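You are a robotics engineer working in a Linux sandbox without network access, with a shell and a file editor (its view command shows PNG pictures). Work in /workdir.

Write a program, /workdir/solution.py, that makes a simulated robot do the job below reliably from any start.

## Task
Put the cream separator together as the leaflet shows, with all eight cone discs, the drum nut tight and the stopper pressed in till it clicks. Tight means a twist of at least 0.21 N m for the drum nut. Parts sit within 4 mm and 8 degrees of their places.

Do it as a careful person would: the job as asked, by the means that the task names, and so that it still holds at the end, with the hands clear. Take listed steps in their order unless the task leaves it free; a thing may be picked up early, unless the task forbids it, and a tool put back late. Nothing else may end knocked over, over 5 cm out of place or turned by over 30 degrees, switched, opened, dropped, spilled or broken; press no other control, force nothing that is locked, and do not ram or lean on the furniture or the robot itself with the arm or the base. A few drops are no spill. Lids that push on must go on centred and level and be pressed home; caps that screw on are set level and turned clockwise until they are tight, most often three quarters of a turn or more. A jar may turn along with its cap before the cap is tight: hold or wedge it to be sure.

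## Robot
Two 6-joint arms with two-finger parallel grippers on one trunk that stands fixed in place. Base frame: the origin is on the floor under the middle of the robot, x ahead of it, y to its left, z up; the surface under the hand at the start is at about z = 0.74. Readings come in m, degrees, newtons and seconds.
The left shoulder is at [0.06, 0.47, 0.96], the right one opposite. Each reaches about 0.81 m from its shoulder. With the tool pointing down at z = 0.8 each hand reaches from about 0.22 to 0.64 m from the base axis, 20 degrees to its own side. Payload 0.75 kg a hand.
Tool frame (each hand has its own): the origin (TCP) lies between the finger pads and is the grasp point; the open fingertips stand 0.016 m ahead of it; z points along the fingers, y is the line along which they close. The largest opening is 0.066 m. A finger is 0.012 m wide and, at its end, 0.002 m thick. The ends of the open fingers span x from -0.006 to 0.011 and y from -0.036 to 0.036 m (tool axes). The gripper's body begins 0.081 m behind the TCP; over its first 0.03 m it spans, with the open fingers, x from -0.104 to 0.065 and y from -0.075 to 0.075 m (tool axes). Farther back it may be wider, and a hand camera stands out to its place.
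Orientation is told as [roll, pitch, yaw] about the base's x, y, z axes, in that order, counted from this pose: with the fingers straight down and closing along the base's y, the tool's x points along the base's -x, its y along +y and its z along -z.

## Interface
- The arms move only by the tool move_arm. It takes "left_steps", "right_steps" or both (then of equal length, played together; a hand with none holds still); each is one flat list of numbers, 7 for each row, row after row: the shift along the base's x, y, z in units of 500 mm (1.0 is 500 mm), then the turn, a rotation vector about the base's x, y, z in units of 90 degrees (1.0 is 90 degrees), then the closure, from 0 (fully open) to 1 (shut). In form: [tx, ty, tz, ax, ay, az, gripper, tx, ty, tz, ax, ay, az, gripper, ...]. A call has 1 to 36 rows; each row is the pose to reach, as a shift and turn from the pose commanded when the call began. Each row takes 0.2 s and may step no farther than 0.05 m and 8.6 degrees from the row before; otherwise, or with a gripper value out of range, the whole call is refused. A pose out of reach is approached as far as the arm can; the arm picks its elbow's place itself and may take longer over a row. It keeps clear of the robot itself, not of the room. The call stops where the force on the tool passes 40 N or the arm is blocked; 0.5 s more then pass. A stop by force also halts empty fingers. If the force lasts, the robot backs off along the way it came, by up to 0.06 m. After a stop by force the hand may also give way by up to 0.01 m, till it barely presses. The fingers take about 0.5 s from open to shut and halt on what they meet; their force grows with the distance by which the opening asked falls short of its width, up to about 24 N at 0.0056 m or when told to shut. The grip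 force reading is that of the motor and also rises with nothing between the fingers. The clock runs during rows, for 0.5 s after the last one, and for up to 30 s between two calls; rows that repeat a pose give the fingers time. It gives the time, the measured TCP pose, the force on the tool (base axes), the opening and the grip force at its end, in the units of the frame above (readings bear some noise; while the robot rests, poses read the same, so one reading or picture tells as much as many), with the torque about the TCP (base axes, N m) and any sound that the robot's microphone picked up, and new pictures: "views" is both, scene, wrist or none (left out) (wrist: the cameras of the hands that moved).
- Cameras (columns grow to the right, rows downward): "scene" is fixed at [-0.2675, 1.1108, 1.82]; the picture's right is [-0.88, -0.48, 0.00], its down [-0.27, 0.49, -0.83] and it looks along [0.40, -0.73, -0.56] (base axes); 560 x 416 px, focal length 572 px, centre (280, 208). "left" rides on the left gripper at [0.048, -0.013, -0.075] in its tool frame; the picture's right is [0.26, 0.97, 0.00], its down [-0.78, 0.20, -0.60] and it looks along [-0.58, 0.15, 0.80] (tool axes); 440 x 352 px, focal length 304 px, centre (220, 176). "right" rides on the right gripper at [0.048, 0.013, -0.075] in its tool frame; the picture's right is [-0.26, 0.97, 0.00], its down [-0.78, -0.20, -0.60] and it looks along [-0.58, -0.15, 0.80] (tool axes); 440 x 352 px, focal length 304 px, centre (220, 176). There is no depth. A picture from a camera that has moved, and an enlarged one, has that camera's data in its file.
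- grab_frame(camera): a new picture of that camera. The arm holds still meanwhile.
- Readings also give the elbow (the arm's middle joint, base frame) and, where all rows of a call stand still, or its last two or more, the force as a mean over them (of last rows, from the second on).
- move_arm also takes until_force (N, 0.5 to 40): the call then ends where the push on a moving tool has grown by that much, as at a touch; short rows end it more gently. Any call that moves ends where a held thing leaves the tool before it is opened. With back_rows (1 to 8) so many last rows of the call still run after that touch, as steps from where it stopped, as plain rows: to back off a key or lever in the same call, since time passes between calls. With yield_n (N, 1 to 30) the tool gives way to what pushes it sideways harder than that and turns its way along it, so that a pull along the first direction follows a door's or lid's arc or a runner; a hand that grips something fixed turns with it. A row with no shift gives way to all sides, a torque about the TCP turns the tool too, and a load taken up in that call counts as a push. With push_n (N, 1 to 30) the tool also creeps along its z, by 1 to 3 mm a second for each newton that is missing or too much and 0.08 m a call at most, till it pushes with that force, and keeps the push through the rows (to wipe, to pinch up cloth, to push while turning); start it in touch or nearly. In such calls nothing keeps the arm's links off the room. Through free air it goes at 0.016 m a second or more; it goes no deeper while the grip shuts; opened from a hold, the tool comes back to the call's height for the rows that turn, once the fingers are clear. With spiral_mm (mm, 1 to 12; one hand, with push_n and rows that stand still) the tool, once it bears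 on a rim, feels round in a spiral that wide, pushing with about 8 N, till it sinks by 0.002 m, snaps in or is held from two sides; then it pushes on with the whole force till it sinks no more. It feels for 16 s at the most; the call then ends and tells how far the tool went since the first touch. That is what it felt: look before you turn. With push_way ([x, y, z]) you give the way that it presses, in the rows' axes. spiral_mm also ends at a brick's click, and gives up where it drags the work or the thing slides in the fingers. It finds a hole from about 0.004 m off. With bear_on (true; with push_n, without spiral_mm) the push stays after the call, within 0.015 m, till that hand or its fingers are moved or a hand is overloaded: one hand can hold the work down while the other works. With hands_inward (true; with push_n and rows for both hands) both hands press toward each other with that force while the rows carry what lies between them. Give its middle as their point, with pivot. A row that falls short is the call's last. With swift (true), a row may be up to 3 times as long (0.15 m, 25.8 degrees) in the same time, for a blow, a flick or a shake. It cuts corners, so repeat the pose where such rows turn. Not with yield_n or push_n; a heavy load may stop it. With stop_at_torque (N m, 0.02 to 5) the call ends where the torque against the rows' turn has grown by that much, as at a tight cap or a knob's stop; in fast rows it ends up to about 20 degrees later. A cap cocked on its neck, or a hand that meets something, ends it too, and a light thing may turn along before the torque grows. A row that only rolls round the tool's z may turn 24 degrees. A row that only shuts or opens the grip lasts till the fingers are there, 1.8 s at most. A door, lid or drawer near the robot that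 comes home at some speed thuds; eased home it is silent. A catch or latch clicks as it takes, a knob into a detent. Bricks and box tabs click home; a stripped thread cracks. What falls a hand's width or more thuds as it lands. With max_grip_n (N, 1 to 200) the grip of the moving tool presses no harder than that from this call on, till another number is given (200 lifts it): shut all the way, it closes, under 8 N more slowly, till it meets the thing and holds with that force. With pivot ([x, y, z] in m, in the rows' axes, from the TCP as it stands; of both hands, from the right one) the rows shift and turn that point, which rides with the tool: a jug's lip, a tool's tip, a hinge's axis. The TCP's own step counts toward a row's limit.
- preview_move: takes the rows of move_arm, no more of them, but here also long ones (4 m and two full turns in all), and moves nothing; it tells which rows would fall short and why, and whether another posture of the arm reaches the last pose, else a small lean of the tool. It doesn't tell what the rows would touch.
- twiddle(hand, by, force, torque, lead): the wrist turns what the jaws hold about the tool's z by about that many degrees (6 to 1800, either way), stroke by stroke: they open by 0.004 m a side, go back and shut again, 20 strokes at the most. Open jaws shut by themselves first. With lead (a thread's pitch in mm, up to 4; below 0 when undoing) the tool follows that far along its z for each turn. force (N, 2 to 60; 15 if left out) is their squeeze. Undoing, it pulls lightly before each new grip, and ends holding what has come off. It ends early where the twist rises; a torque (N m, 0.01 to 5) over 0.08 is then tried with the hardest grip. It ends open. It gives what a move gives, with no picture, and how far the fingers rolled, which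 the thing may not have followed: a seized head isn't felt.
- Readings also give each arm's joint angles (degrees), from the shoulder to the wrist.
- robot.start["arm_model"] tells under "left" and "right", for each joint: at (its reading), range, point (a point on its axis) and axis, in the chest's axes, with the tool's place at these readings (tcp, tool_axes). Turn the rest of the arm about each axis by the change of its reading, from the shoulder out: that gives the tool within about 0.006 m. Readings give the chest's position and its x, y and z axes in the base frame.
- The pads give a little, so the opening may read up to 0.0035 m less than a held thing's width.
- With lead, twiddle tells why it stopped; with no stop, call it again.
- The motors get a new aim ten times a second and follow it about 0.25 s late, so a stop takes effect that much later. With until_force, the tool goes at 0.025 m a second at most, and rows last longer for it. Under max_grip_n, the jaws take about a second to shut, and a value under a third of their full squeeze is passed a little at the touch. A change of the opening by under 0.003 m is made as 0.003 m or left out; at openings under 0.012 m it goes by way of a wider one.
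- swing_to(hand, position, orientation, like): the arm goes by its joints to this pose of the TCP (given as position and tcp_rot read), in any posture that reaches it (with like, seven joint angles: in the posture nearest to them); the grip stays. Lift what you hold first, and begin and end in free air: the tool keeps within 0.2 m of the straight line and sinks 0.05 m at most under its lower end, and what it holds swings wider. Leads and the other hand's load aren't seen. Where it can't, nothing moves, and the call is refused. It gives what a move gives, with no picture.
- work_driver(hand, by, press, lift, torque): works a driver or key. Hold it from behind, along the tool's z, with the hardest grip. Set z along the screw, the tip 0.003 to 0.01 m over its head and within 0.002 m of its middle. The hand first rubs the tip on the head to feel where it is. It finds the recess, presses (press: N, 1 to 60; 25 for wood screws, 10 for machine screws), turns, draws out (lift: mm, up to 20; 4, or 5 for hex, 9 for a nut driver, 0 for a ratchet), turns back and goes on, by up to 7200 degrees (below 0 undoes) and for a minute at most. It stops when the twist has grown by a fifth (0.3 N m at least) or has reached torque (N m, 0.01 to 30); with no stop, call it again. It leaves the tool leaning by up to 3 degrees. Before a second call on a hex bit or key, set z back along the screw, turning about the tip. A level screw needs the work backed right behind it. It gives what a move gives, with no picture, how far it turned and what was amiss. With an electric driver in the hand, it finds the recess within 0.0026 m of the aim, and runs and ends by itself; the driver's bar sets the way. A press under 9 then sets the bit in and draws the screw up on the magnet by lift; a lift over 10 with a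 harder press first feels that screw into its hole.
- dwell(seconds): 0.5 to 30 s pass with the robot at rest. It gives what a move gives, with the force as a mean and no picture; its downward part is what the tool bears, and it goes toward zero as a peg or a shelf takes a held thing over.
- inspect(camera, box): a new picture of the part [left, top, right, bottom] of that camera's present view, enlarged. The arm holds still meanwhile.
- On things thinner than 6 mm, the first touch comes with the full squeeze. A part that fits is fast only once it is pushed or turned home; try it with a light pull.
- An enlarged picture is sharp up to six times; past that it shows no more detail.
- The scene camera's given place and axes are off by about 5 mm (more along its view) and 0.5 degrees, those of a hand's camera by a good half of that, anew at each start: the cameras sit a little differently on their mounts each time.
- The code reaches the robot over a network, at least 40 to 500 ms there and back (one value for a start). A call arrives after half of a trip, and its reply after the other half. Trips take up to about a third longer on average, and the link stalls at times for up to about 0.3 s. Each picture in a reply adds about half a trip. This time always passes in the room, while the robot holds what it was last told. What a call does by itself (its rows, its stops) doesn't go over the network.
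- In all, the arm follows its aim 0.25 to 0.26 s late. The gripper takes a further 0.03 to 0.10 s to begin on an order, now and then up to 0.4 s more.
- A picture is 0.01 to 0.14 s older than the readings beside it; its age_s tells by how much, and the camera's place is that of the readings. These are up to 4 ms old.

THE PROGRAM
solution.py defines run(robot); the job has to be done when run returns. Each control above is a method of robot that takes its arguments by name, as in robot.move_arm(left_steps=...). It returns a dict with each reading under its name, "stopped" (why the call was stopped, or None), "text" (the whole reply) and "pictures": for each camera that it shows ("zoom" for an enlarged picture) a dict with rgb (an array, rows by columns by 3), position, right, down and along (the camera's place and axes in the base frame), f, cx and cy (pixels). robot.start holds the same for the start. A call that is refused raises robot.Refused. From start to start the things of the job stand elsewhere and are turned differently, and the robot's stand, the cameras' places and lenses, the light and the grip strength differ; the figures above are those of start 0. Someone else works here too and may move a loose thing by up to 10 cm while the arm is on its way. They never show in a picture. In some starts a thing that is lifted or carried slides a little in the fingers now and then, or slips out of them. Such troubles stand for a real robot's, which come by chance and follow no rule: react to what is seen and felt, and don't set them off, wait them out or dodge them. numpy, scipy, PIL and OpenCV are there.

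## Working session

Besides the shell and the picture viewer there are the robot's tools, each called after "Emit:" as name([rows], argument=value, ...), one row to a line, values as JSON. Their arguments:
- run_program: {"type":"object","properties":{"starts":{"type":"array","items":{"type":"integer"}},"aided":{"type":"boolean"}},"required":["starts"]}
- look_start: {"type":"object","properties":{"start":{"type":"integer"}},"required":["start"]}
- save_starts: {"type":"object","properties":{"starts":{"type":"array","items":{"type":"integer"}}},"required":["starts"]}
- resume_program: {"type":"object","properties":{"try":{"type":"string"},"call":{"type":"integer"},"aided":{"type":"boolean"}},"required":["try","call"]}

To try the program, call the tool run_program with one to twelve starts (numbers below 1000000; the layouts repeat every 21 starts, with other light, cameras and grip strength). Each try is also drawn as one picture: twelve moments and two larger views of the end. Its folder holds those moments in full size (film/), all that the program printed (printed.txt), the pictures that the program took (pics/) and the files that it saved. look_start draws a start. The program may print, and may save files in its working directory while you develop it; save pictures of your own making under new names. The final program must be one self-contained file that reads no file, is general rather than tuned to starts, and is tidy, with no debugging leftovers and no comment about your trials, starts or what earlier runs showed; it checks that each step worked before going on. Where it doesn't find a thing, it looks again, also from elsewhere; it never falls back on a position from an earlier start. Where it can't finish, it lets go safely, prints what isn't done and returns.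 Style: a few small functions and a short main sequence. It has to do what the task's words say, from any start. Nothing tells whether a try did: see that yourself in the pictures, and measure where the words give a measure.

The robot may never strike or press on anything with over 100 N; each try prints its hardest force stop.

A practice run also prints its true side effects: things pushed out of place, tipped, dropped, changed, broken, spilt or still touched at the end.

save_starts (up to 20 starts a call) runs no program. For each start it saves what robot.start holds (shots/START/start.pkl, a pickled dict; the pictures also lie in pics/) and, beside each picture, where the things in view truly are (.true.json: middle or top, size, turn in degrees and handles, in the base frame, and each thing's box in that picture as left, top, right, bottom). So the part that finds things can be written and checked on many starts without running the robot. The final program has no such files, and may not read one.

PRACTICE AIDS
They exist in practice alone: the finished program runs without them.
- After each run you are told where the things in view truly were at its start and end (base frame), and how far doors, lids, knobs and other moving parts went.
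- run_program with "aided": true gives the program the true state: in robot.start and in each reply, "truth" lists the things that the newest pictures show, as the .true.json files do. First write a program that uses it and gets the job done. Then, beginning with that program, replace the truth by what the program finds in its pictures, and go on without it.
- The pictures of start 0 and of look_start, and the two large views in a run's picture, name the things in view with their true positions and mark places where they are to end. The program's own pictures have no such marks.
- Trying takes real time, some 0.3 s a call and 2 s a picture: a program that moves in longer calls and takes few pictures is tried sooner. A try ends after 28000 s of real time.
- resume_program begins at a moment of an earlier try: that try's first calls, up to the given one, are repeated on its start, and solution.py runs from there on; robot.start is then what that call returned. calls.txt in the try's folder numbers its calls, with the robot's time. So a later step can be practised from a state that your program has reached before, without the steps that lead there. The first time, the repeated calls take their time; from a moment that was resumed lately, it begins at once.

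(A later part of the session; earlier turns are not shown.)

```bash
cd /workdir; cat src/d_parts.py src/f_plan.py
```

```text
# ---------------------------------------------------------------- the parts

@dataclass(eq=False)
class Kind:
    """A turned part. Lengths are in mm from the middle of its foot."""
    profile: list       # (radius, height) from the foot over the top inwards
    rims: list = ()     # the corners of the profile that show best from above
    paint: tuple = ()   # a place (radius, height) and the range of hue, saturation and brightness there
    grip: tuple = ()    # where the pads go (radius, height), how far over their tips, and the width there
    rest: float = 0     # height of the foot over the table where it is kept
    stand: str = None   # what it is kept on
    rods: list = ()     # straight edges and pipes: (start, end, radius)
    topples: bool = False
    flare: float = 0    # by how much its wall leans out where the pads go

    def __post_init__(self):
        self.profile, self.grip, self.rest = np.array(self.profile) * MM, np.array(self.grip) * MM, self.rest * MM
        self.shell = np.vstack([self.profile[1::-1] - [MM, 0], self.profile])
        self.rods = [(np.array(a) * MM, np.array(b) * MM, radius * MM) for a, b, radius in self.rods]
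        self.radius, self.height = self.profile.max(axis=0)
        slopes = unit(np.diff(self.profile, axis=0))
        sharp = np.concatenate([[True], (slopes[1:] * slopes[:-1]).sum(axis=1) < 0.87, [True]])
        self.corners = self.profile[sharp & (self.profile[:, 0] > MM)]
        self.skin = surface(self.profile, self.rods)
        outside = self.profile[:max(self.profile[:, 0].argmax(), 1) + 1] + [BERTH, 0]
        below = [(a - drop * Z, b - drop * Z + BERTH * X, radius + BERTH) for a, b, radius in self.rods for drop in (0, 0.04, 0.08)]
        self.berth = surface(outside, below) if self.topples else self.skin[:0]
        self.tall = len(self.grip) > 0 and self.grip[0] == 0 and self.height > 1.2 * self.radius

    def fallen(self):
        """Its pose as it lies on the longest edge of its hull, with its middle over the origin."""
        hull = self.profile[ConvexHull(self.profile).vertices]
        low, high = max(((a, b) for a, b in zip(hull, np.roll(hull, -1, axis=0)) if b[1] > a[1]),
                        key=lambda edge: edge[1][1] - edge[0][1])
        rotation = turn(bearing(high - low) * Y)
        return frame(-rotation[0, 2] * self.height / 2 * X - (rotation[2, ::2] @ low) * Z, rotation)


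TIP, PAD, BERTH = 15.5 * MM, 3.5 * MM, 12 * MM


def surface(profile, rods):
    """Points all over a turned surface and its rods."""
    rings = [ring for a, b in zip(profile, profile[1:]) for ring in np.linspace(a, b, int(np.linalg.norm(b - a) / (9 * MM)) + 2)]
    return np.vstack([circle(radius, height, int(900 * radius) + 3) for radius, height in rings]
                     + [dotted(a, b, 24)[0] + radius * side for a, b, radius in rods for side in (Y, Z, -Y)])


def pinch(kind):
    """Where the pads hold a part, in the tool's frame."""
    return np.array([PAD, 0, TIP - kind.grip[2]])


def circle(radius, height, count):
    angles = np.arange(count) * 2 * np.pi / count
    return np.column_stack([radius * np.cos(angles), radius * np.sin(angles), np.full(count, height)])


def dotted(start, end, most=12):
    count = int(np.clip(np.linalg.norm(end - start) / (3 * MM), 1, most))
    return start + np.outer((np.arange(count) + 0.5) / count, end - start), np.tile((end - start) / count, (count, 1))


def line(points, radius=0):
    return [(a, b, radius) for a, b in zip(points, points[1:])]


def oblong(length, width, height):
    return line([(x * length / 2, y * width / 2, height) for x, y in ((1, 1), (-1, 1), (-1, -1), (1, -1), (1, 1))])


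RED, ORANGE = ((-20, 18), (0.5, 1), (0.1, 1)), ((15, 42), (0.5, 1), (0.4, 1))
YELLOW, BLUE = ((36, 64), (0.45, 1), (0.2, 1)), ((-160, -115), (0.35, 1), (0.1, 1))
PALE, BLACK = ((-180, 180), (0, 0.3), (0.3, 1)), ((-180, 180), (0, 1), (0, 0.35))
CRANK = line([(50, 0, 78), (85, 0, 78)], 12.6) + line([(83, 0, 19), (135, 0, 19)], 8.3)

KINDS = {
    "housing": Kind([(58, 12), (47, 21), (47, 86), (57, 100), (57, 114), (48, 114), (48, 124), (45.7, 124),
                     (45.7, 105), (18.2, 105), (18.2, 110), (0, 110)], [4, 6, 7], (52, 114, RED),
                    rods=oblong(139, 159, 9) + CRANK),
    "bowl": Kind([(54, 0), (54, 10), (77.3, 30), (84, 45), (87.3, 60), (89.6, 78), (92, 86.3), (87.4, 88.5), (85, 60),
                  (81, 44), (73, 30), (60, 20), (40, 14), (11.5, 12), (11.5, 29.7), (8, 29.7)], [6, 7],
                 (89.5, 88.3, PALE), grip=(88, 76, 12, 5.7), topples=True, flare=8 * DEG),
    "skim milk spout": Kind([(54, 0), (54, 72), (49.7, 72), (49.7, 79), (46.6, 79), (46.6, 69), (51, 69), (51, 60.5),
                             (24.7, 69.2), (24.7, 66.2)], [1, 4, 8], (51, 72, PALE), grip=(50.3, 71, 6, 7.5),
                            rods=line([(56, 0, 59.4), (100, 0, 52), (122, 0, 34)], 7), topples=True),
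    "cream spout": Kind([(54, 0), (54, 25.7), (49.7, 25.7), (49.7, 32.7), (46.6, 32.7), (46.6, 22.8), (51, 22.8), (51, 11),
                         (20.8, 19.7), (20.8, 16.7)], [1, 4, 8], (51, 25.7, YELLOW), grip=(50.3, 24.5, 6, 7.5),
                        rods=line([(56, 0, 17.2), (85, 0, 15.2), (103, 0, 9.2)], 7), topples=True),
    "float chamber": Kind([(54, 0), (54, 33.8), (49.7, 33.8), (49.7, 40.6), (46.6, 40.6), (46.6, 30.8), (51, 30.8),
                           (51, 12.1), (33.3, 12.1), (33.3, 17.5), (31.1, 17.5), (31.1, 12.1), (2.5, 12.1)], [1, 4, 9],
                          (20, 12.1, PALE), grip=(50.3, 32, 8, 7.5), topples=True),
    "drum base": Kind([(39, 0), (39, 19), (36.6, 19), (36.6, 8), (17.7, 8), (10.1, 21), (6.9, 21), (6.9, 94), (5.9, 95),
                       (4.7, 95), (4.7, 60)], [1, 2, 4, 9], (26, 8, PALE), grip=(0, 75, 12, 13.8)),
    "drum hood": Kind([(34.5, 0), (34.5, 37.1), (18.8, 56), (18.8, 75), (7.7, 75), (7.7, 72)], [1, 3, 4],
                      (13, 75, PALE), grip=(0, 67, 8, 37.6)),
    "cone disc": Kind([(29, 0), (29, 1.6), (15, 17.5), (11.5, 17.5), (11.5, 16)], [1, 3], (22, 9.6, PALE),
                      grip=(0, 0.8, 6, 58), rest=22, stand="peg"),
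    "disc carrier": Kind([(29, 0), (29, 1.6), (15, 17.5), (9.9, 17.5), (9.9, 57), (8.9, 58), (7.4, 58), (7.4, 30)],
                         [1, 4, 6], (22, 9.6, PALE), grip=(0, 44, 12, 19.8)),
    "necked disc": Kind([(29, 0), (29, 1.6), (14, 17.4), (14, 37.8), (11.5, 37.8), (11.5, 17)], [1, 3, 4],
                        (22, 9, BLUE), grip=(0, 30, 8, 28)),
    "sealing ring": Kind([(35, 0), (35, 4), (31, 4), (31, 0)], [1, 2], (33, 4, RED), grip=(33, 2, 3, 4),
                         rest=12, stand="bar"),
    "float": Kind([(27, 0), (27, 17), (0, 18)], [1], (15, 18, ORANGE), grip=(0, 13, 5, 54)),
    "stopper": Kind([(5.9, 0), (5.9, 83), (11.7, 83), (11.7, 100), (0, 100)], [3], (5, 100, BLACK),
                    grip=(0, 95, 8, 23.4), rest=4.7, stand="block"),
    "drum nut": Kind([(15.6, 0), (15.6, 11.4), (7, 11.4), (7, 0)], [1, 2], (11, 11.4, YELLOW), grip=(0, 8.7, 4, 31.2)),
    "peg": Kind([(13.6, 12), (13.6, 38), (9.4, 38), (9.4, 42.4), (0, 42.4)], [1]),
    "block": Kind([(34, 0), (34, 34), (6.5, 34)]),
    "bar": Kind([(1, 11), (1, 12)], rods=oblong(90, 24, 12)),
}


def hidden(points, eye, profile):
    """Which points a turned surface hides from the eye."""
    ray, length = unit(eye - points), np.linalg.norm(eye - points, axis=1, keepdims=True)
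    (radius, height), (widening, rise) = profile[:-1].T, np.diff(profile, axis=0).T
    rise = np.where(np.abs(rise) < 1e-6, 1e-6, rise)
    wall, slope = radius + widening / rise * (points[:, 2:] - height), widening / rise * ray[:, 2:]
    a = (ray[:, :2] ** 2).sum(axis=1, keepdims=True) - slope ** 2 + 1e-12
    b = (points[:, :2] * ray[:, :2]).sum(axis=1, keepdims=True) - wall * slope
    root = b * b - a * ((points[:, :2] ** 2).sum(axis=1, keepdims=True) - wall ** 2)
    hit = np.zeros(len(points), bool)
    for sign in (1, -1):
        way = (sign * np.sqrt(np.abs(root)) - b) / a
        part = (points[:, 2:] + way * ray[:, 2:] - height) / rise
        hit |= ((root > 0) & (way > 0.6 * MM) & (way < length) & (part >= 0) & (part <= 1)).any(axis=1)
    return hit


def turned_edges(kind, eye):
    """Points on the rims and the silhouette, each with the step along its edge."""
    edges = []
    for radius, height in kind.corners:
        points = circle(radius, height, int(250 * np.sqrt(radius) * np.clip(0.22 / np.linalg.norm(eye - height * Z), 1, 1.7)))
        edges.append((points, np.cross(Z, points) * 2 * np.pi / len(points)))
    for (r0, z0), (r1, z1) in zip(kind.profile, kind.profile[1:]):
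        cosine = (r0 + (r1 - r0) * (eye[2] - z0) / (z1 - z0)) / np.hypot(*eye[:2]) if abs(z1 - z0) > 3 * MM else 1
        for sign in (1, -1) if abs(cosine) < 0.95 else ():
            side = heading(bearing(eye) + sign * np.arccos(cosine))
            edges.append(dotted(r0 * side + z0 * Z, r1 * side + z1 * Z))
    return edges


def rod_edges(rods, eye):
    edges = []
    for start, end, radius in rods:
        side = radius * unit(np.cross(end - start, eye - start))
        edges += [dotted(start + sign * side, end + sign * side) for sign in ((1, -1) if radius else (1,))]
    return edges


class Thing:
    """A part and what is known of its pose, which is told in the tool's frame while an arm holds it."""

    def __init__(self, name, pose, belief):
        self.name, self.kind, self.belief = name, KINDS.get(name), belief
        self.slots, self.base, self.holder, self.stand = belief.add(np.zeros(6)), pose, None, None
        self.rods, self.missed = [], False

    def suppose(self, pose, shift, spin=(0.2, 0.2, 5), holder=None):
        """Starts afresh from a guess that may be off by shift (mm) and spin (degrees)."""
        self.base, self.holder = pose, holder
        self.belief.forget(self.slots, np.concatenate([np.multiply(shift, MM), np.multiply(spin, DEG)]))

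    def play(self, shift, spin):
        """The changes of its pose, one in each column, if it shifts (mm) and spins (degrees) where it is held."""
        changes = np.diag(np.concatenate([np.multiply(shift, MM), np.multiply(spin, DEG)]))
        if self.holder:
            changes[:3] += np.cross(changes[3:].T, self.local()[:3, 3] - pinch(self.kind)).T
        return changes

    def doubt(self, shift, spin=(0, 0, 0)):
        """Allows for its having moved by shift (mm) and spin (degrees)."""
        changes = self.play(shift, spin)
        self.belief.cov[np.ix_(self.slots, self.slots)] += changes @ changes.T

    def local(self):
        change = self.belief.mean[self.slots]
        return nudged(self.base, change[:3], change[3:])

    def pose(self):
        return self.holder.tool() @ self.local() if self.holder else self.local()

    def place(self):
        return self.pose()[:3, 3]

    def middle(self):
        return apply(self.pose(), 0.6 * self.kind.height * Z)

    def yaw(self):
        return bearing(self.pose()[:3, 0])

    def level(self):
        """The height of its foot over the table."""
        return self.place()[2] - TABLE

    def lean(self):
        return np.arccos(min(self.pose()[2, 2], 1))

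    def highest(self):
        """The level of the highest point of its foot."""
        return self.level() + self.kind.profile[0, 0] * np.sin(self.lean())

    def stance(self):
        """Its pose, but for its turn about its own axis."""
        return frame(self.place(), turn(self.lean() * unit(np.cross(Z, self.pose()[:3, 2]))))

    def jacobian(self):
        if self.holder:
            return self.holder.jacobian(self.place(), self.slots)
        return np.eye(len(self.belief.mean))[self.slots]

    def skin(self):
        return apply(self.pose(), self.kind.skin)

    def edges(self, eye):
        return (turned_edges(self.kind, eye) if self.kind else []) + rod_edges(self.rods, eye)

    def hides(self, points, eye):
        back = inverse(self.pose())
        points, eye = apply(back, points), apply(back, eye)
        ray, middle = unit(eye - points), self.kind.height / 2 * Z
        near = np.linalg.norm(np.cross(middle - points, ray), axis=1) < np.hypot(self.kind.radius, middle[2])
        if near.any():
            near[near] = hidden(points[near], eye, self.kind.shell)
        return near



# ---------------------------------------------------------------- keeping clear

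def brick(*spans):
    return solid(np.array(list(itertools.product(*spans))) * MM)


HAND = [brick((-25, 25), (-75, 75), (-100, -78)), brick((20, 65), (-30, 30), (-100, -72)),
        brick((-106, -20), (-30, 30), (-145, -95)), brick((-32, 32), (-35, 35), (-235, -95))]
PLATFORM = np.array([[x, y, 0.84] for x in (0.177, 0.15, 0.12, 0.09) for y in np.arange(-0.9, 0.9, 0.015)])


def distances(bodies, points):
    return np.array([(planes[:, :3] @ points.T + planes[:, 3:]).max(axis=0).min(initial=0.1) for _, planes in bodies])


def room(arm, joints, gap, points, load=(), own=np.zeros((0, 3))):
    """How far the fingers and their load, and how far hand and forearm are from the points and the table."""
    _, places, tool = chain(joints + arm.belief.mean[arm.zero], arm.shoulder)
    points = apply(inverse(tool), np.vstack([points, own]))
    foreign = np.arange(len(points)) < len(points) - len(own)
    sizes = np.einsum("ij,ij->i", points, points)
    tips = distances(fingers(round(gap, 3)), points[foreign & (sizes < 0.11 ** 2)])
    tips = np.concatenate([tips, distances(load, points[sizes < 0.22 ** 2])])
    floor = [apply(tool, corners)[:, 2].min() - TABLE - 4 * MM for corners, _ in HAND]
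    body = np.minimum(distances(HAND, points[(sizes < 0.27 ** 2) & (points[:, 2] < -0.03)]), floor)
    wrist, elbow = apply(inverse(tool), places[[3, 2]])
    far = points[points[:, 2] < -0.08] - wrist
    along = np.clip(far @ (elbow - wrist) / 0.3 ** 2, 0, 1)
    forearm = np.linalg.norm(far - np.outer(along, elbow - wrist), axis=1).min(initial=0.2) - 0.05
    return tips, np.append(body, forearm)


def clearance(arm, joints, gap, points, load=()):
    return min(part.min() for part in room(arm, joints, gap, points, load))


def strain(joints):
    """A cost that grows towards the joints' limits."""
    slack = np.minimum(joints - LOWEST, HIGHEST - joints)
    return np.sum((3 * DEG / (slack + 2 * DEG)) ** 2) + 0.1 * joints[3] ** 2 + 0.02 / joints[4] ** 2 if slack.min() > 0 else np.inf


def crowding(tips, body):
    """A cost that grows as the hand nears things."""
    if tips.min() < -1 * MM or body.min() < 0:
        return np.inf
    return np.sum((3 * MM / (tips + 3 * MM)) ** 2) + np.sum((14 * MM / (body + 2 * MM)) ** 2)


def detours(arm, goal, lowest):
    """Pairs of postures to pass on the way to the goal: ever higher over its ends, then scattered about those."""
    levels, chance = np.arange(lowest, 1.3, 0.04), np.random.default_rng(0)
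    for level, scatter in [*zip(levels, 0 * levels), *zip(chance.choice(levels, 150), np.linspace(3, 20, 150) * DEG)]:
        stops = [arm.raised(end, level) if arm.tool(end)[2, 3] < level else end for end in (arm.joints, goal)]
        stops += scatter * chance.standard_normal((2, 6)) * [1, 0.7, 0.7, 1, 1, 4]
        yield np.clip(stops, np.minimum(LOWEST, [arm.joints, goal]), np.maximum(HIGHEST, [arm.joints, goal]))


def route(arm, goal, points, load=()):
    """Rows to the goal that keep clear of the points; near its ends the way may be as narrow as it is there."""
    def space(joints):
        return np.append(np.concatenate(room(arm, joints, arm.gap, points, load)), arm.tool(joints)[2, 3] - TABLE)

    def shortfall(joints):
        ways = [np.linalg.norm(arm.tool(joints)[:3, 3] - end[:3, 3]) + 0.1 * np.linalg.norm(turn_between(arm.tool(joints), end))
                for end in ends]
        needed = np.min([np.minimum(gap - 3 * MM + 0.2 * way, 30 * MM) for gap, way in zip(gaps, ways)], axis=0)
        return max(((needed - space(joints)) / (np.maximum(needed, 0) + 6 * MM)).max(), 0)

    ends, gaps = [arm.tool(), arm.tool(goal)], [space(arm.joints), space(goal)]
    hang = max([0, *(-(corners @ ends[0][2, :3]).min() for corners, _ in load)])
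    far = np.linalg.norm((ends[1] - ends[0])[:2, 3]) > 0.1
    best, least = None, 0.85
    for stops in detours(arm, goal, TABLE + 0.13 + hang if far else min(end[2, 3] for end in ends)):
        stops = [arm.joints, *stops, goal]
        rows = [row for start, end in zip(stops, stops[1:]) if np.any(start != end) for row in arm.sweep(start, end)]
        if all(shortfall(row) < least for row in rows[::4] + rows):
            best, least = rows, max(map(shortfall, rows), default=0) - 0.05
        if least < 0.05:
            break
    if best is None:
        raise Trouble(f"the {arm.name} arm has no clear way")
    return best


# ---------------------------------------------------------------- choosing a hold

TILTS = np.array([-55, -48, -40, -30, -20, -10, 0, 10, 20, 30, 38, 45, 50, 55, 65, 78]) * DEG
AZIMUTHS = np.arange(0, 360, 12) * DEG


def hand_on(kind, tilt, side, azimuth, slant=0.0):
    """The tool's pose from the foot of a part that it holds; side tells which wall a pinch takes."""
    pads = frame((0, side * kind.grip[0], kind.grip[1]), turn(-side * kind.flare * X) @ pointing(0, tilt))
    return frame(rotation=turn(azimuth * Z) @ turn(-slant * Y)) @ pads @ frame(-pinch(kind))


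def opening(kind):
    return min(kind.grip[3] + 16 * MM, FULL_GAP)


def digging(pose, gap):
    """How far the fingertips would be under the table's top, beyond just touching it."""
    tips = apply(pose, np.vstack([finger_section(gap, side, 0) for side in (1, -1)]))
    return max(TABLE - 1 * MM - tips[:, 2].min(), 0)


def foot_unseen(kind, tilt):
    """Whether the hand's camera misses the foot of a slender part, and with it how that leans in the fingers."""
    return kind.height > 5 * kind.radius and tilt > 15 * DEG


def hold_costs(arm, kind, stance, lift, gap, points, slant=0.0):
    """The cost of each hold (tilt, side, azimuth) on a part that stands like that and is lifted off its place."""
    costs = np.full((len(TILTS), 2, len(AZIMUTHS)), np.inf)
    own = apply(stance, kind.skin[np.hypot(*kind.skin[:, :2].T) < kind.radius + MM])
    points = points[np.linalg.norm(points - stance[:3, 3], axis=1) < 0.55]
    for (i, tilt), (j, side), (k, azimuth) in itertools.product(
            enumerate(TILTS), enumerate((1, -1) if kind.grip[0] else (1,)), enumerate(AZIMUTHS)):
        pose = stance @ hand_on(kind, tilt, side, azimuth, slant)
        if within_limits(solve(pose, arm.shoulder) + [0, 0, 8 * DEG, 0, 0, 0]) and digging(pose, gap) < kind.grip[2]:
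            low, high = arm.joints_for(pose), arm.joints_for(nudged(pose, lift * Z))
            leaning = (1.6 if kind.tall else 0.4) * (tilt + slant) ** 2 + 3 * (tilt > 60 * DEG) + 2 * foot_unseen(kind, tilt)
            cost = max(strain(low), strain(high)) + leaning + 0.02 * low[5] ** 2 + digging(pose, gap) / MM
            if cost < np.inf:
                costs[i, j, k] = cost + crowding(*room(arm, low, gap, points, own=own))
    return costs


def best_hold(taking, putting, turned=None, pipe=None):
    """The least cost of taking and putting, with its tilt, side and both azimuths.

    The hand keeps away from a pipe that points that way, and turns by as much as the part is to be turned.
    """
    if pipe is not None:
        taking = np.where(np.abs(wrap(AZIMUTHS + np.array([[90], [-90]]) * DEG - pipe)) < 30 * DEG, np.inf, taking)
    total = taking[..., :, None] + putting[..., None, :]
    if turned is not None:
        total = np.where(np.abs(wrap(AZIMUTHS - AZIMUTHS[:, None] - turned)) > AZIMUTHS[1] * 0.51, np.inf, total)
    i, j, take, put = np.unravel_index(total.argmin(), total.shape)
    return total.min(), TILTS[i], (1, -1)[j], AZIMUTHS[take], AZIMUTHS[put]
```

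```bash
cd /workdir; cat src/g_bench.py src/h_plan.py
```

```text
# ---------------------------------------------------------------- the bench

SURVEY = {"right": [(70, 0.24, -15), (44, 0.24, -15), (18, 0.24, -15), (-8, 0.24, -15), (-34, 0.24, -15),
                    (-28, 0.5, 0), (-6, 0.5, 0), (16, 0.5, 0), (38, 0.5, 0), (60, 0.5, 0),
                    (45, 0.57, 30, 150), (20, 0.57, 30, 150), (-5, 0.57, 30, 150)],
          "left": [(-15, 0.24, -15), (-42, 0.24, -15), (-70, 0.24, -15), (-70, 0.5, 0), (-50, 0.5, 0), (-30, 0.5, 0),
                   (-10, 0.5, 0), (-25, 0.55, 30, -150), (-50, 0.55, 30, -150)]}
BOARD = 12 * MM
PARKED = {"right": (-30, 0.25, 0), "left": (20, 0.25, 0)}
LOOSE = ["bowl", "skim milk spout", "cream spout", "float chamber", "drum base", "drum hood", "sealing ring",
         "disc carrier", "necked disc", *["cone disc"] * 8, "float", "stopper", "drum nut"]


def posture(arm, waist, radius, tilt, roll=0):
    """Joint readings with the tool well over the table, at a radius from the shoulder."""
    position = arm.shoulder + radius * heading(waist * DEG) + 0.07 * Z
    return solve(frame(position, pointing(waist * DEG, tilt * DEG)), arm.shoulder) + [0, 0, 0, 0, 0, roll * DEG]


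class Bench:
    """The two arms and what they know of the table."""

    def __init__(self, robot):
        self.belief = Filter()
        self.right, self.left = self.arms = [Arm(robot, name, self.belief) for name in ("right", "left")]
        self.things, self.stack = [], []

    def named(self, name):
        return [thing for thing in self.things if thing.name == name and thing not in self.stack]

    def points(self, without=None):
        """All that the arms keep clear of; the tower is given a wide berth."""
        skins = [thing.skin() for thing in self.things if thing is not without and not thing.holder]
        return np.vstack([PLATFORM, *skins, *(apply(part.pose(), part.kind.berth) for part in self.stack)])

    def go(self, arm, goal):
        """Takes an arm to these joint readings, with the other one out of its way."""
        other = self.left if arm is self.right else self.right
        parked = posture(other, *PARKED[other.name])
        for mover, joints in ((other, parked), (arm, goal)):
            if mover is arm or np.abs(mover.joints - joints).max() > 15 * DEG:
                load = [solid(apply(thing.local(), thing.kind.skin[::3])) for thing in self.things
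                        if thing.holder is mover]
                if not any(mover.play(route(mover, joints, self.points(), load)) for _ in range(3)):
                    raise Trouble(f"the {mover.name} arm does not reach")
                mover.retreat = Z

    def park(self):
        """Opens the hands and takes them away from the work."""
        for arm in self.arms:
            with contextlib.suppress(Trouble):
                arm.grip(FULL_GAP)
                self.go(arm, posture(arm, *PARKED[arm.name]))

    def picture(self, arm):
        arm.stay(views="wrist")
        return View(arm, arm.reply["pictures"][arm.name])

    def measure(self, view, thing, least=0.4):
        """Fits a thing in a view and learns from the fit if it is a good one."""
        fit = Fit(view, thing, self.things)
        if fit.good(least):
            fit.accept()
        return fit

    def look(self, arm, thing, shift, spin):
        """Takes a picture, brings all in it up to date, and tells whether a thing is there.

        It may have moved by shift (mm) and spin (degrees), and is sought further off before it is given up.
        """
        view = self.picture(arm)
        for other in self.things:
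            if other is not thing and other.kind.rims and not other.holder and view.faces(other):
                fit = self.measure(view, other, 0.5)
                other.missed = fit.support < 0.12 if fit.size > 250 and other.kind.paint else other.missed
        shift, spin, thing.missed = np.array(shift), np.array(spin), False
        thing.doubt(0.3 * shift, 0.3 * spin)
        fit, factor = seek(view, thing, self.things, shift, spin), 1
        if not fit.good(0.5):
            further = seek(view, thing, self.things, 3.5 * shift, 3.5 * spin)
            fit, factor = (further, 3.5) if further.clarity() > 1.2 * fit.clarity() else (fit, 1)
        thing.doubt(0.4 * factor * shift, 0.4 * factor * spin)
        fit = Fit(view, thing, self.things, guess=fit)
        if fit.good(0.3):
            fit.accept()
        return fit.good(0.3)

    def calibrate(self, arm, views):
        """Finds how the camera sits on the hand from where it shows the fingers."""
        still = np.median([view.rgb for view in views], axis=0).astype(np.uint8)
        view = View(arm, dict(arm.reply["pictures"][arm.name], rgb=still))
        view.fingers = []
        for side in (1, -1, 1, -1):
            finger = Thing("finger", np.eye(4), self.belief)
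            finger.holder, finger.rods = arm, finger_rods(arm.gap, side)
            self.measure(view, finger)

    def tour(self, arm, aside=0):
        views, points = [], self.points()
        for waist, *rest in SURVEY[arm.name]:
            joints = posture(arm, waist - aside * arm.side, *rest)
            if clearance(arm, joints, FULL_GAP, points) < 22 * MM:
                continue
            self.go(arm, joints)
            views.append(self.picture(arm))
        return views

    def survey(self):
        """Finds all parts; for one that is not in the pictures it goes round again, a little to the side."""
        views = []
        for arm in self.arms:
            views += self.tour(arm)
            self.calibrate(arm, [view for view in views if view.arm is arm])
        for name in ["housing"] + LOOSE:
            thing = Thing(name, np.eye(4), self.belief)
            if not self.find(thing, views):
                views += [view for arm in self.arms for view in self.tour(arm, 10)]
                if not self.find(thing, views):
                    raise Trouble(f"the {name} was not found")
        self.stack = self.named("housing")

    def viewpoints(self, arm, point, distance):
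        """Clear postures that show a point from about so far, each unlike the ones before it."""
        points, options = self.points(), []
        for tilt, azimuth, factor in itertools.product(TILTS[2:-2], AZIMUTHS[::2], (0.8, 1, 1.3, 1.7)):
            rotation = pointing(azimuth, tilt)
            sight = rotation @ unit(np.array([-0.4, -0.08 * arm.side, 0.9]))
            pose = frame(point - factor * distance * sight - rotation @ arm.lens[:3, 3], rotation)
            joints = solve(pose, arm.shoulder) - arm.belief.mean[arm.zero]
            cost = abs(factor - 1) + 3 * (sight[2] + 0.85) ** 2 + 0.3 * np.abs(joints - arm.joints).sum()
            options.append((cost + strain(joints), sight, joints))
        sights = []
        for cost, sight, joints in sorted(options, key=lambda option: option[0]):
            if cost < np.inf and all(sight @ other < np.cos(22 * DEG) for other in sights):
                if clearance(arm, joints, FULL_GAP, points) > 22 * MM:
                    sights.append(sight)
                    yield joints

    def nearest_arm(self, point):
        return min(self.arms, key=lambda arm: np.linalg.norm(point - arm.shoulder))

    def inspect(self, thing, shift=(2.5, 2.5, 4), spin=(6, 6, 3)):
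        """Looks at a thing from nearby, and tells whether it is about where it should be."""
        arm = self.nearest_arm(thing.place())
        for joints in itertools.islice(self.viewpoints(arm, thing.middle(), 0.2), 3):
            self.go(arm, joints)
            if self.look(arm, thing, shift, spin):
                return True
        return False

    def search(self, thing):
        """Looks for a thing that is not where it was: round about first, then all over the table."""
        point, views = np.append(thing.place()[:2], TABLE), []
        near = self.nearest_arm(point)
        for joints in itertools.islice(self.viewpoints(near, point, 0.3), 4):
            self.go(near, joints)
            views.append(self.picture(near))
        for arm, aside in ((None, 0), *itertools.product(self.arms, (0, 10))):
            views += self.tour(arm, aside) if arm else []
            if self.find(thing, views, tumbled=True):
                lean = thing.lean()
                if self.inspect(thing, (3, 3, 3), (2, 2, 3)) and abs(thing.lean() - lean) < 9 * DEG:
                    return
        raise Trouble(f"the {thing.name} was not found")

    def guesses(self, thing, views, level, count=8):
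        """Distinct free poses in which the views may show a thing, the likeliest first; with no level it is lying."""
        found, chosen, kind = [], [], thing.kind
        taken = [(other.place()[:2], other.kind.radius) for other in self.things if other.kind.paint]
        for view in views:
            for score, pose in sprawls(view, thing.name) if level is None else peaks(view, kind, TABLE + level):
                thing.base = pose
                if (all(np.hypot(*(thing.middle()[:2] - at)) > radius + kind.radius - 10 * MM for at, radius in taken)
                        and view.shows(apply(pose, circle(*kind.profile[kind.rims[0]], 12)), self.things).any()):
                    found.append((score * (0.3 + view.painted(thing, ())), pose, view))
        for _, pose, view in sorted(found, key=lambda guess: -guess[0]):
            if len(chosen) < count and all(strides(pose, other, 15 * MM, 15 * DEG) > 1 for other, _ in chosen):
                chosen.append((pose, view))
        return chosen

    def stand_under(self, thing):
        """The stand that a thing is on, by its level: a known one or a new one."""
        if not thing.kind.stand or abs(thing.level() - thing.kind.rest) > 4 * MM or thing.lean() > 45 * DEG:
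            return None
        stand = Thing(thing.kind.stand, frame([*thing.place()[:2], TABLE]), Filter())
        return next((other for other in self.named(stand.name) if np.linalg.norm(other.place() - stand.place()) < 0.02), stand)

    def likeness(self, thing, pose, view, views, askew):
        """How well all views bear out that a thing has the pose in which one of them seems to show it, and that pose.

        If it may lie askew, its lean is taken from that view.
        """
        thing.suppose(pose, (4, 4, 0.5 + 3 * askew), (0.2 + 4 * askew, 0.2 + 4 * askew, 5))
        if askew:
            thing.base = pose = seek(view, thing, self.things, (4, 4, 4), (15, 15, 3)).end()
        others = [*self.things, self.stand_under(thing)]
        fits = [Fit(other, thing, others) for other in views if other.faces(thing)]
        support = sum(fit.support * fit.size for fit in fits) / (sum(fit.size for fit in fits) + 30)
        return support * (0.5 + 0.5 * view.painted(thing, self.things)) - 0.1 * askew, pose

    def find(self, thing, views, tumbled=False):
        """Searches the views for a thing, which may have tumbled, and adds it to what is known if it is there."""
        self.things = [other for other in self.things if other is not thing]
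        thing.suppose(np.eye(4), (0, 0, 0))
        thing.rods = []
        levels = {thing.kind.rest, 0, BOARD, None if thing.kind.tall else 0} if tumbled else {thing.kind.rest}
        rated = [(*self.likeness(thing, pose, view, views, askew), view, askew)
                 for level in levels for pose, view in self.guesses(thing, views, level) for askew in {False, tumbled}]
        likeness, pose, first, askew = max(rated, key=lambda guess: guess[0], default=(0, None, None, None))
        if likeness < 0.3:
            return False
        thing.suppose(pose, (20, 20, 0.5 + 5 * askew), (0.2 + 6 * askew, 0.2 + 6 * askew, 5))
        thing.stand = self.stand_under(thing)
        new = [thing] + [thing.stand] * (thing.stand not in [None, *self.things])
        self.things += new
        views = [view for view in views if view.faces(thing) and view is not first]
        self.measure(first, thing)
        self.measure_all(views, thing)
        for stand in new[1:]:
            stand.belief, stand.slots = self.belief, self.belief.add(np.zeros(6))
            stand.suppose(frame([*thing.place()[:2], TABLE]), (1.5, 1.5, 0.5))
        for part in new:
            if part.kind.rods:
                self.orient(part, [first, *views])
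        return True

    def measure_all(self, views, thing):
        """Learns from several views of a thing, the clearest first."""
        clarity = {view: Fit(view, thing, self.things).clarity() for view in views}
        while clarity:
            fit = Fit(max(clarity, key=clarity.get), thing, self.things)
            clarity[fit.view] = fit.clarity()
            if clarity[fit.view] == max(clarity.values()) and clarity.pop(fit.view) > 0.15 and fit.good():
                fit.accept()

    def orient(self, thing, views):
        """Finds how a thing with straight edges or a pipe is turned."""
        def merit(yaw):
            thing.base, total = stance @ frame(rotation=turn(yaw * Z)), 0
            for view in views:
                points, steps = view.outline(thing, (), functools.partial(rod_edges, thing.kind.rods))
                if len(points):
                    pixels, normals, lengths = view.normals(points, steps, view.camera())
                    total += lengths @ (view.agreement(pixels[:, None] + NEARBY, normals).max(axis=1) - 0.3)
            return total

        stance, thing.rods = thing.stance(), thing.kind.rods
        thing.suppose(stance, (0, 0, 0))
        yaw = max(np.arange(0, 360, 3) * DEG, key=merit)
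        thing.suppose(stance @ frame(rotation=turn(yaw * Z)), (1, 1, 0.3), (0.2, 0.2, 3))
        self.measure_all(views, thing)


# ---------------------------------------------------------------- planning a move

@dataclass
class Place:
    """Where a part is to go: onto the axis of another. Heights are those of the part's foot over the table."""
    anchor: Thing
    seat: float
    top: float = 0          # of what it has to clear on the way there
    entry: float = 0        # where the close fit begins
    release: float = 0      # where it is let go, if the fingers do not follow it to its seat
    yaw: float = None       # of its pipe
    twist: float = 0        # by how much the hand has to turn it there
    slant: float = 0        # by how much it is tipped to go in with one edge first
    fasten: object = None   # what makes it fast

    def at(self, level):
        pose = self.anchor.pose()
        return pose[:3, 3] + pose[:3, 2] * (TABLE + level - pose[2, 3])

    def aside(self, thing):
        return np.linalg.norm(thing.place() - self.at(thing.level()))

    def has(self, thing):
        """Whether a thing is at this place, if not yet in it."""
        return self.aside(thing) < 15 * MM and self.seat - 5 * MM < thing.level() < max(self.top, self.seat) + 15 * MM

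    def seats(self, thing):
        turned = 0 if self.yaw is None else abs(wrap(thing.yaw() - self.yaw))
        return self.aside(thing) < 3.5 * MM and abs(thing.highest() - self.seat) < 4.5 * MM and turned < 5 * DEG


@dataclass
class Hold:
    """How an arm takes a part to a place."""
    cost: float
    tilt: float
    side: int
    taking: float
    putting: float
    arm: Arm
    place: Place


HOVER, GAP = 22 * MM, 14 * MM
RELAY, EASY, HARD = 2, 5, 7


def headroom(kind):
    """How far over its grip the hand has its fingertips well clear of a part."""
    return kind.height - kind.grip[1] + kind.grip[2] + HOVER


def mark(point):
    return Thing("mark", frame([*point[:2], TABLE]), Filter())


def place_on(stand, kind):
    top = stand.kind.height
    return Place(stand, kind.rest, top, top - 16 * MM * (stand.name == "peg"), (top - 12 * MM) * (stand.name == "block"))


def taking_costs(bench, thing, stance=None):
    """For each arm, the costs of the holds on a thing where it is."""
    stance, points = thing.stance() if stance is None else stance, bench.points(without=thing)
    return {arm: hold_costs(arm, thing.kind, stance, headroom(thing.kind), opening(thing.kind), points)
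            for arm in bench.arms}


def putting_costs(bench, thing, place):
    """For each arm, the costs of the holds on a thing at a place."""
    kind, low, points = thing.kind, place.release or place.seat, bench.points(without=thing)
    lift, gap = max(place.top + HOVER - low, headroom(kind)), min(kind.grip[3] + 8 * MM, FULL_GAP)
    costs = {arm: hold_costs(arm, kind, frame(place.at(low)), lift, gap, points, place.slant) for arm in bench.arms}
    return {arm: np.max([np.roll(cost, shift, axis=2) for shift in range(round(place.twist / AZIMUTHS[1]) + 1)], axis=0)
            for arm, cost in costs.items()}


def cheapest(holds):
    return min(holds, key=lambda hold: hold.cost, default=Hold(np.inf, *[None] * 6))


def either_arm(taking, putting, place, pipe=None, turned=None):
    turned = turned if pipe is None else place.yaw - pipe
    return cheapest(Hold(*best_hold(taking[arm], putting[arm], turned, pipe), arm, place) for arm in taking)


def resting_places(bench, thing, count=4):
    """Free places to put a thing down, within the best reach of the arms."""
    def awkward(point):
        reach = [np.hypot(*(point - arm.shoulder)[:2]) for arm in bench.arms]
        return max(reach) if thing.place()[1] > bench.stack[0].place()[1] else abs(reach[0] - 0.42)

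    if thing.kind.stand:
        taken = [other.stand for other in bench.things if other is not thing]
        stands = [stand for stand in bench.named(thing.kind.stand) if stand not in taken]
        return [place_on(stand, thing.kind) for stand in sorted(stands, key=lambda stand: awkward(stand.place()))[:count]]
    points, spots = bench.points(without=thing)[::3, :2], []
    width = np.hypot(*thing.kind.skin[:, :2].T).max()
    free = [(np.linalg.norm(points - spot[:2], axis=1).min() - width, spot)
            for spot in grid(np.arange(0.28, 0.57, 0.02), np.arange(-0.75, 0.35, 0.02), TABLE)]
    for _, spot in sorted(((awkward(spot) - 2 * min(gap, 0.09), spot) for gap, spot in free if gap > 0.04),
                          key=lambda option: option[0]):
        if len(spots) < count and all(np.linalg.norm(spot - other) > 0.05 for other in spots):
            spots.append(spot)
    return [Place(mark(spot), 0) for spot in spots]


def relay(bench, later, thing, place):
    """The best hold for putting a thing down where it can be taken on to its place when the bench is as it is later."""
    pipe, holds = None if place.yaw is None else thing.yaw(), []
    taking, putting = taking_costs(bench, thing), putting_costs(later, thing, place)
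    for stop in resting_places(bench, thing):
        resting, retaking = putting_costs(bench, thing, stop), taking_costs(later, thing, frame(stop.at(stop.seat)))
        for stop.yaw in [None] if pipe is None else AZIMUTHS:
            holds.append(either_arm(taking, resting, dataclasses.replace(stop), pipe))
            holds[-1].cost += RELAY + either_arm(retaking, putting, place, stop.yaw).cost
    return cheapest(holds)


def plan(bench, thing, place):
    """The best hold for taking a thing to its place or, if there is no easy one, to a place on the way there."""
    pipe, turned = None if place.yaw is None else thing.yaw(), 0 if place.has(thing) else None
    direct = either_arm(taking_costs(bench, thing), putting_costs(bench, thing, place), place, pipe, turned)
    return direct if direct.cost < RELAY + 0.5 else cheapest([direct, relay(bench, bench, thing, place)])


def longest_stroke(bench, thing, place):
    """The hold with which an arm can turn a thing in its place furthest clockwise, and that angle."""
    strokes = []
    for arm, costs in putting_costs(bench, thing, dataclasses.replace(place, twist=0)).items():
        for (i, tilt), (k, azimuth) in itertools.product(enumerate(TILTS), enumerate(AZIMUTHS)):
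            worst = np.maximum.accumulate(costs[i, 0, (k - np.arange(18)) % len(AZIMUTHS)])[3:]
            total = worst + 3 * abs(tilt) + 6 / AZIMUTHS[3:18]
            strokes.append((Hold(total.min(), tilt, 1, azimuth, azimuth, arm, place), AZIMUTHS[3 + total.argmin()]))
    return min(strokes, key=lambda stroke: stroke[0].cost)


def free_pushes(points, thing, radius):
    """Where a rod begins, the direction and the length of each push for which the table has room."""
    def room_along(start, way):
        return min(np.linalg.norm(points - (start + part * way)[:2], axis=1).min() for part in (0.25, 0.5, 0.75, 1))

    for direction, length in itertools.product(map(heading, AZIMUTHS[::2]), np.array([25, 50, 80, 120]) * MM):
        centre, way = thing.place(), length * direction
        start = centre - (radius + GAP) * direction
        if ((centre + way)[0] < max(centre[0], 0.68) and room_along(centre, way) > thing.kind.radius + 3 * MM
                and min(room_along(start, way), room_along(start, 0 * way)) > 10 * MM):
            yield start, direction, length


def plan_push(bench, later, thing, rod):
    """The best hold on the stopper for pushing a thing, and the way of that push.

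    It goes towards a place where the thing can be taken later or, failing that, to where there is more room round it.
    """
    def onward(goal):
        cost = min(costs.min() for costs in taking_costs(later, thing, frame(goal)).values())
        return cost if cost < HARD else 30 - 100 * min(np.linalg.norm(points - goal[:2], axis=1).min(), 0.08)

    widening, rise = np.diff(thing.kind.profile, axis=0).T
    radius, level = thing.kind.profile[np.argmax(rise * (widening == 0))]
    points, taking, best = bench.points(without=thing)[:, :2], taking_costs(bench, rod), (cheapest([]), None)
    rated = [(onward(thing.place() + length * direction) + 30 * length, start, direction, length)
             for start, direction, length in free_pushes(points, thing, radius)]
    for (cost, start, direction, length), slant in itertools.product(sorted(rated, key=lambda push: push[0]), (0, 12 * DEG, 24 * DEG)):
        if cost + 3 * slant < best[0].cost - 1:
            back, way = slant * (thing.kind.height - level) * direction, (min(length, 60 * MM) + GAP - 6 * MM) * direction
            places = [Place(mark(point), level + 6 * MM, thing.kind.height, slant=slant) for point in (start - back, start + way)]
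            first, last = (putting_costs(bench, rod, place) for place in places)
            swing = np.abs(np.cos(AZIMUTHS - bearing(direction)))
            hold = either_arm(taking, {arm: np.maximum(first[arm], last[arm]) + swing for arm in first}, places[0])
            hold.cost += cost + 3 * slant
            best = min(best, (hold, way + back), key=lambda option: option[0].cost)
    return best
```

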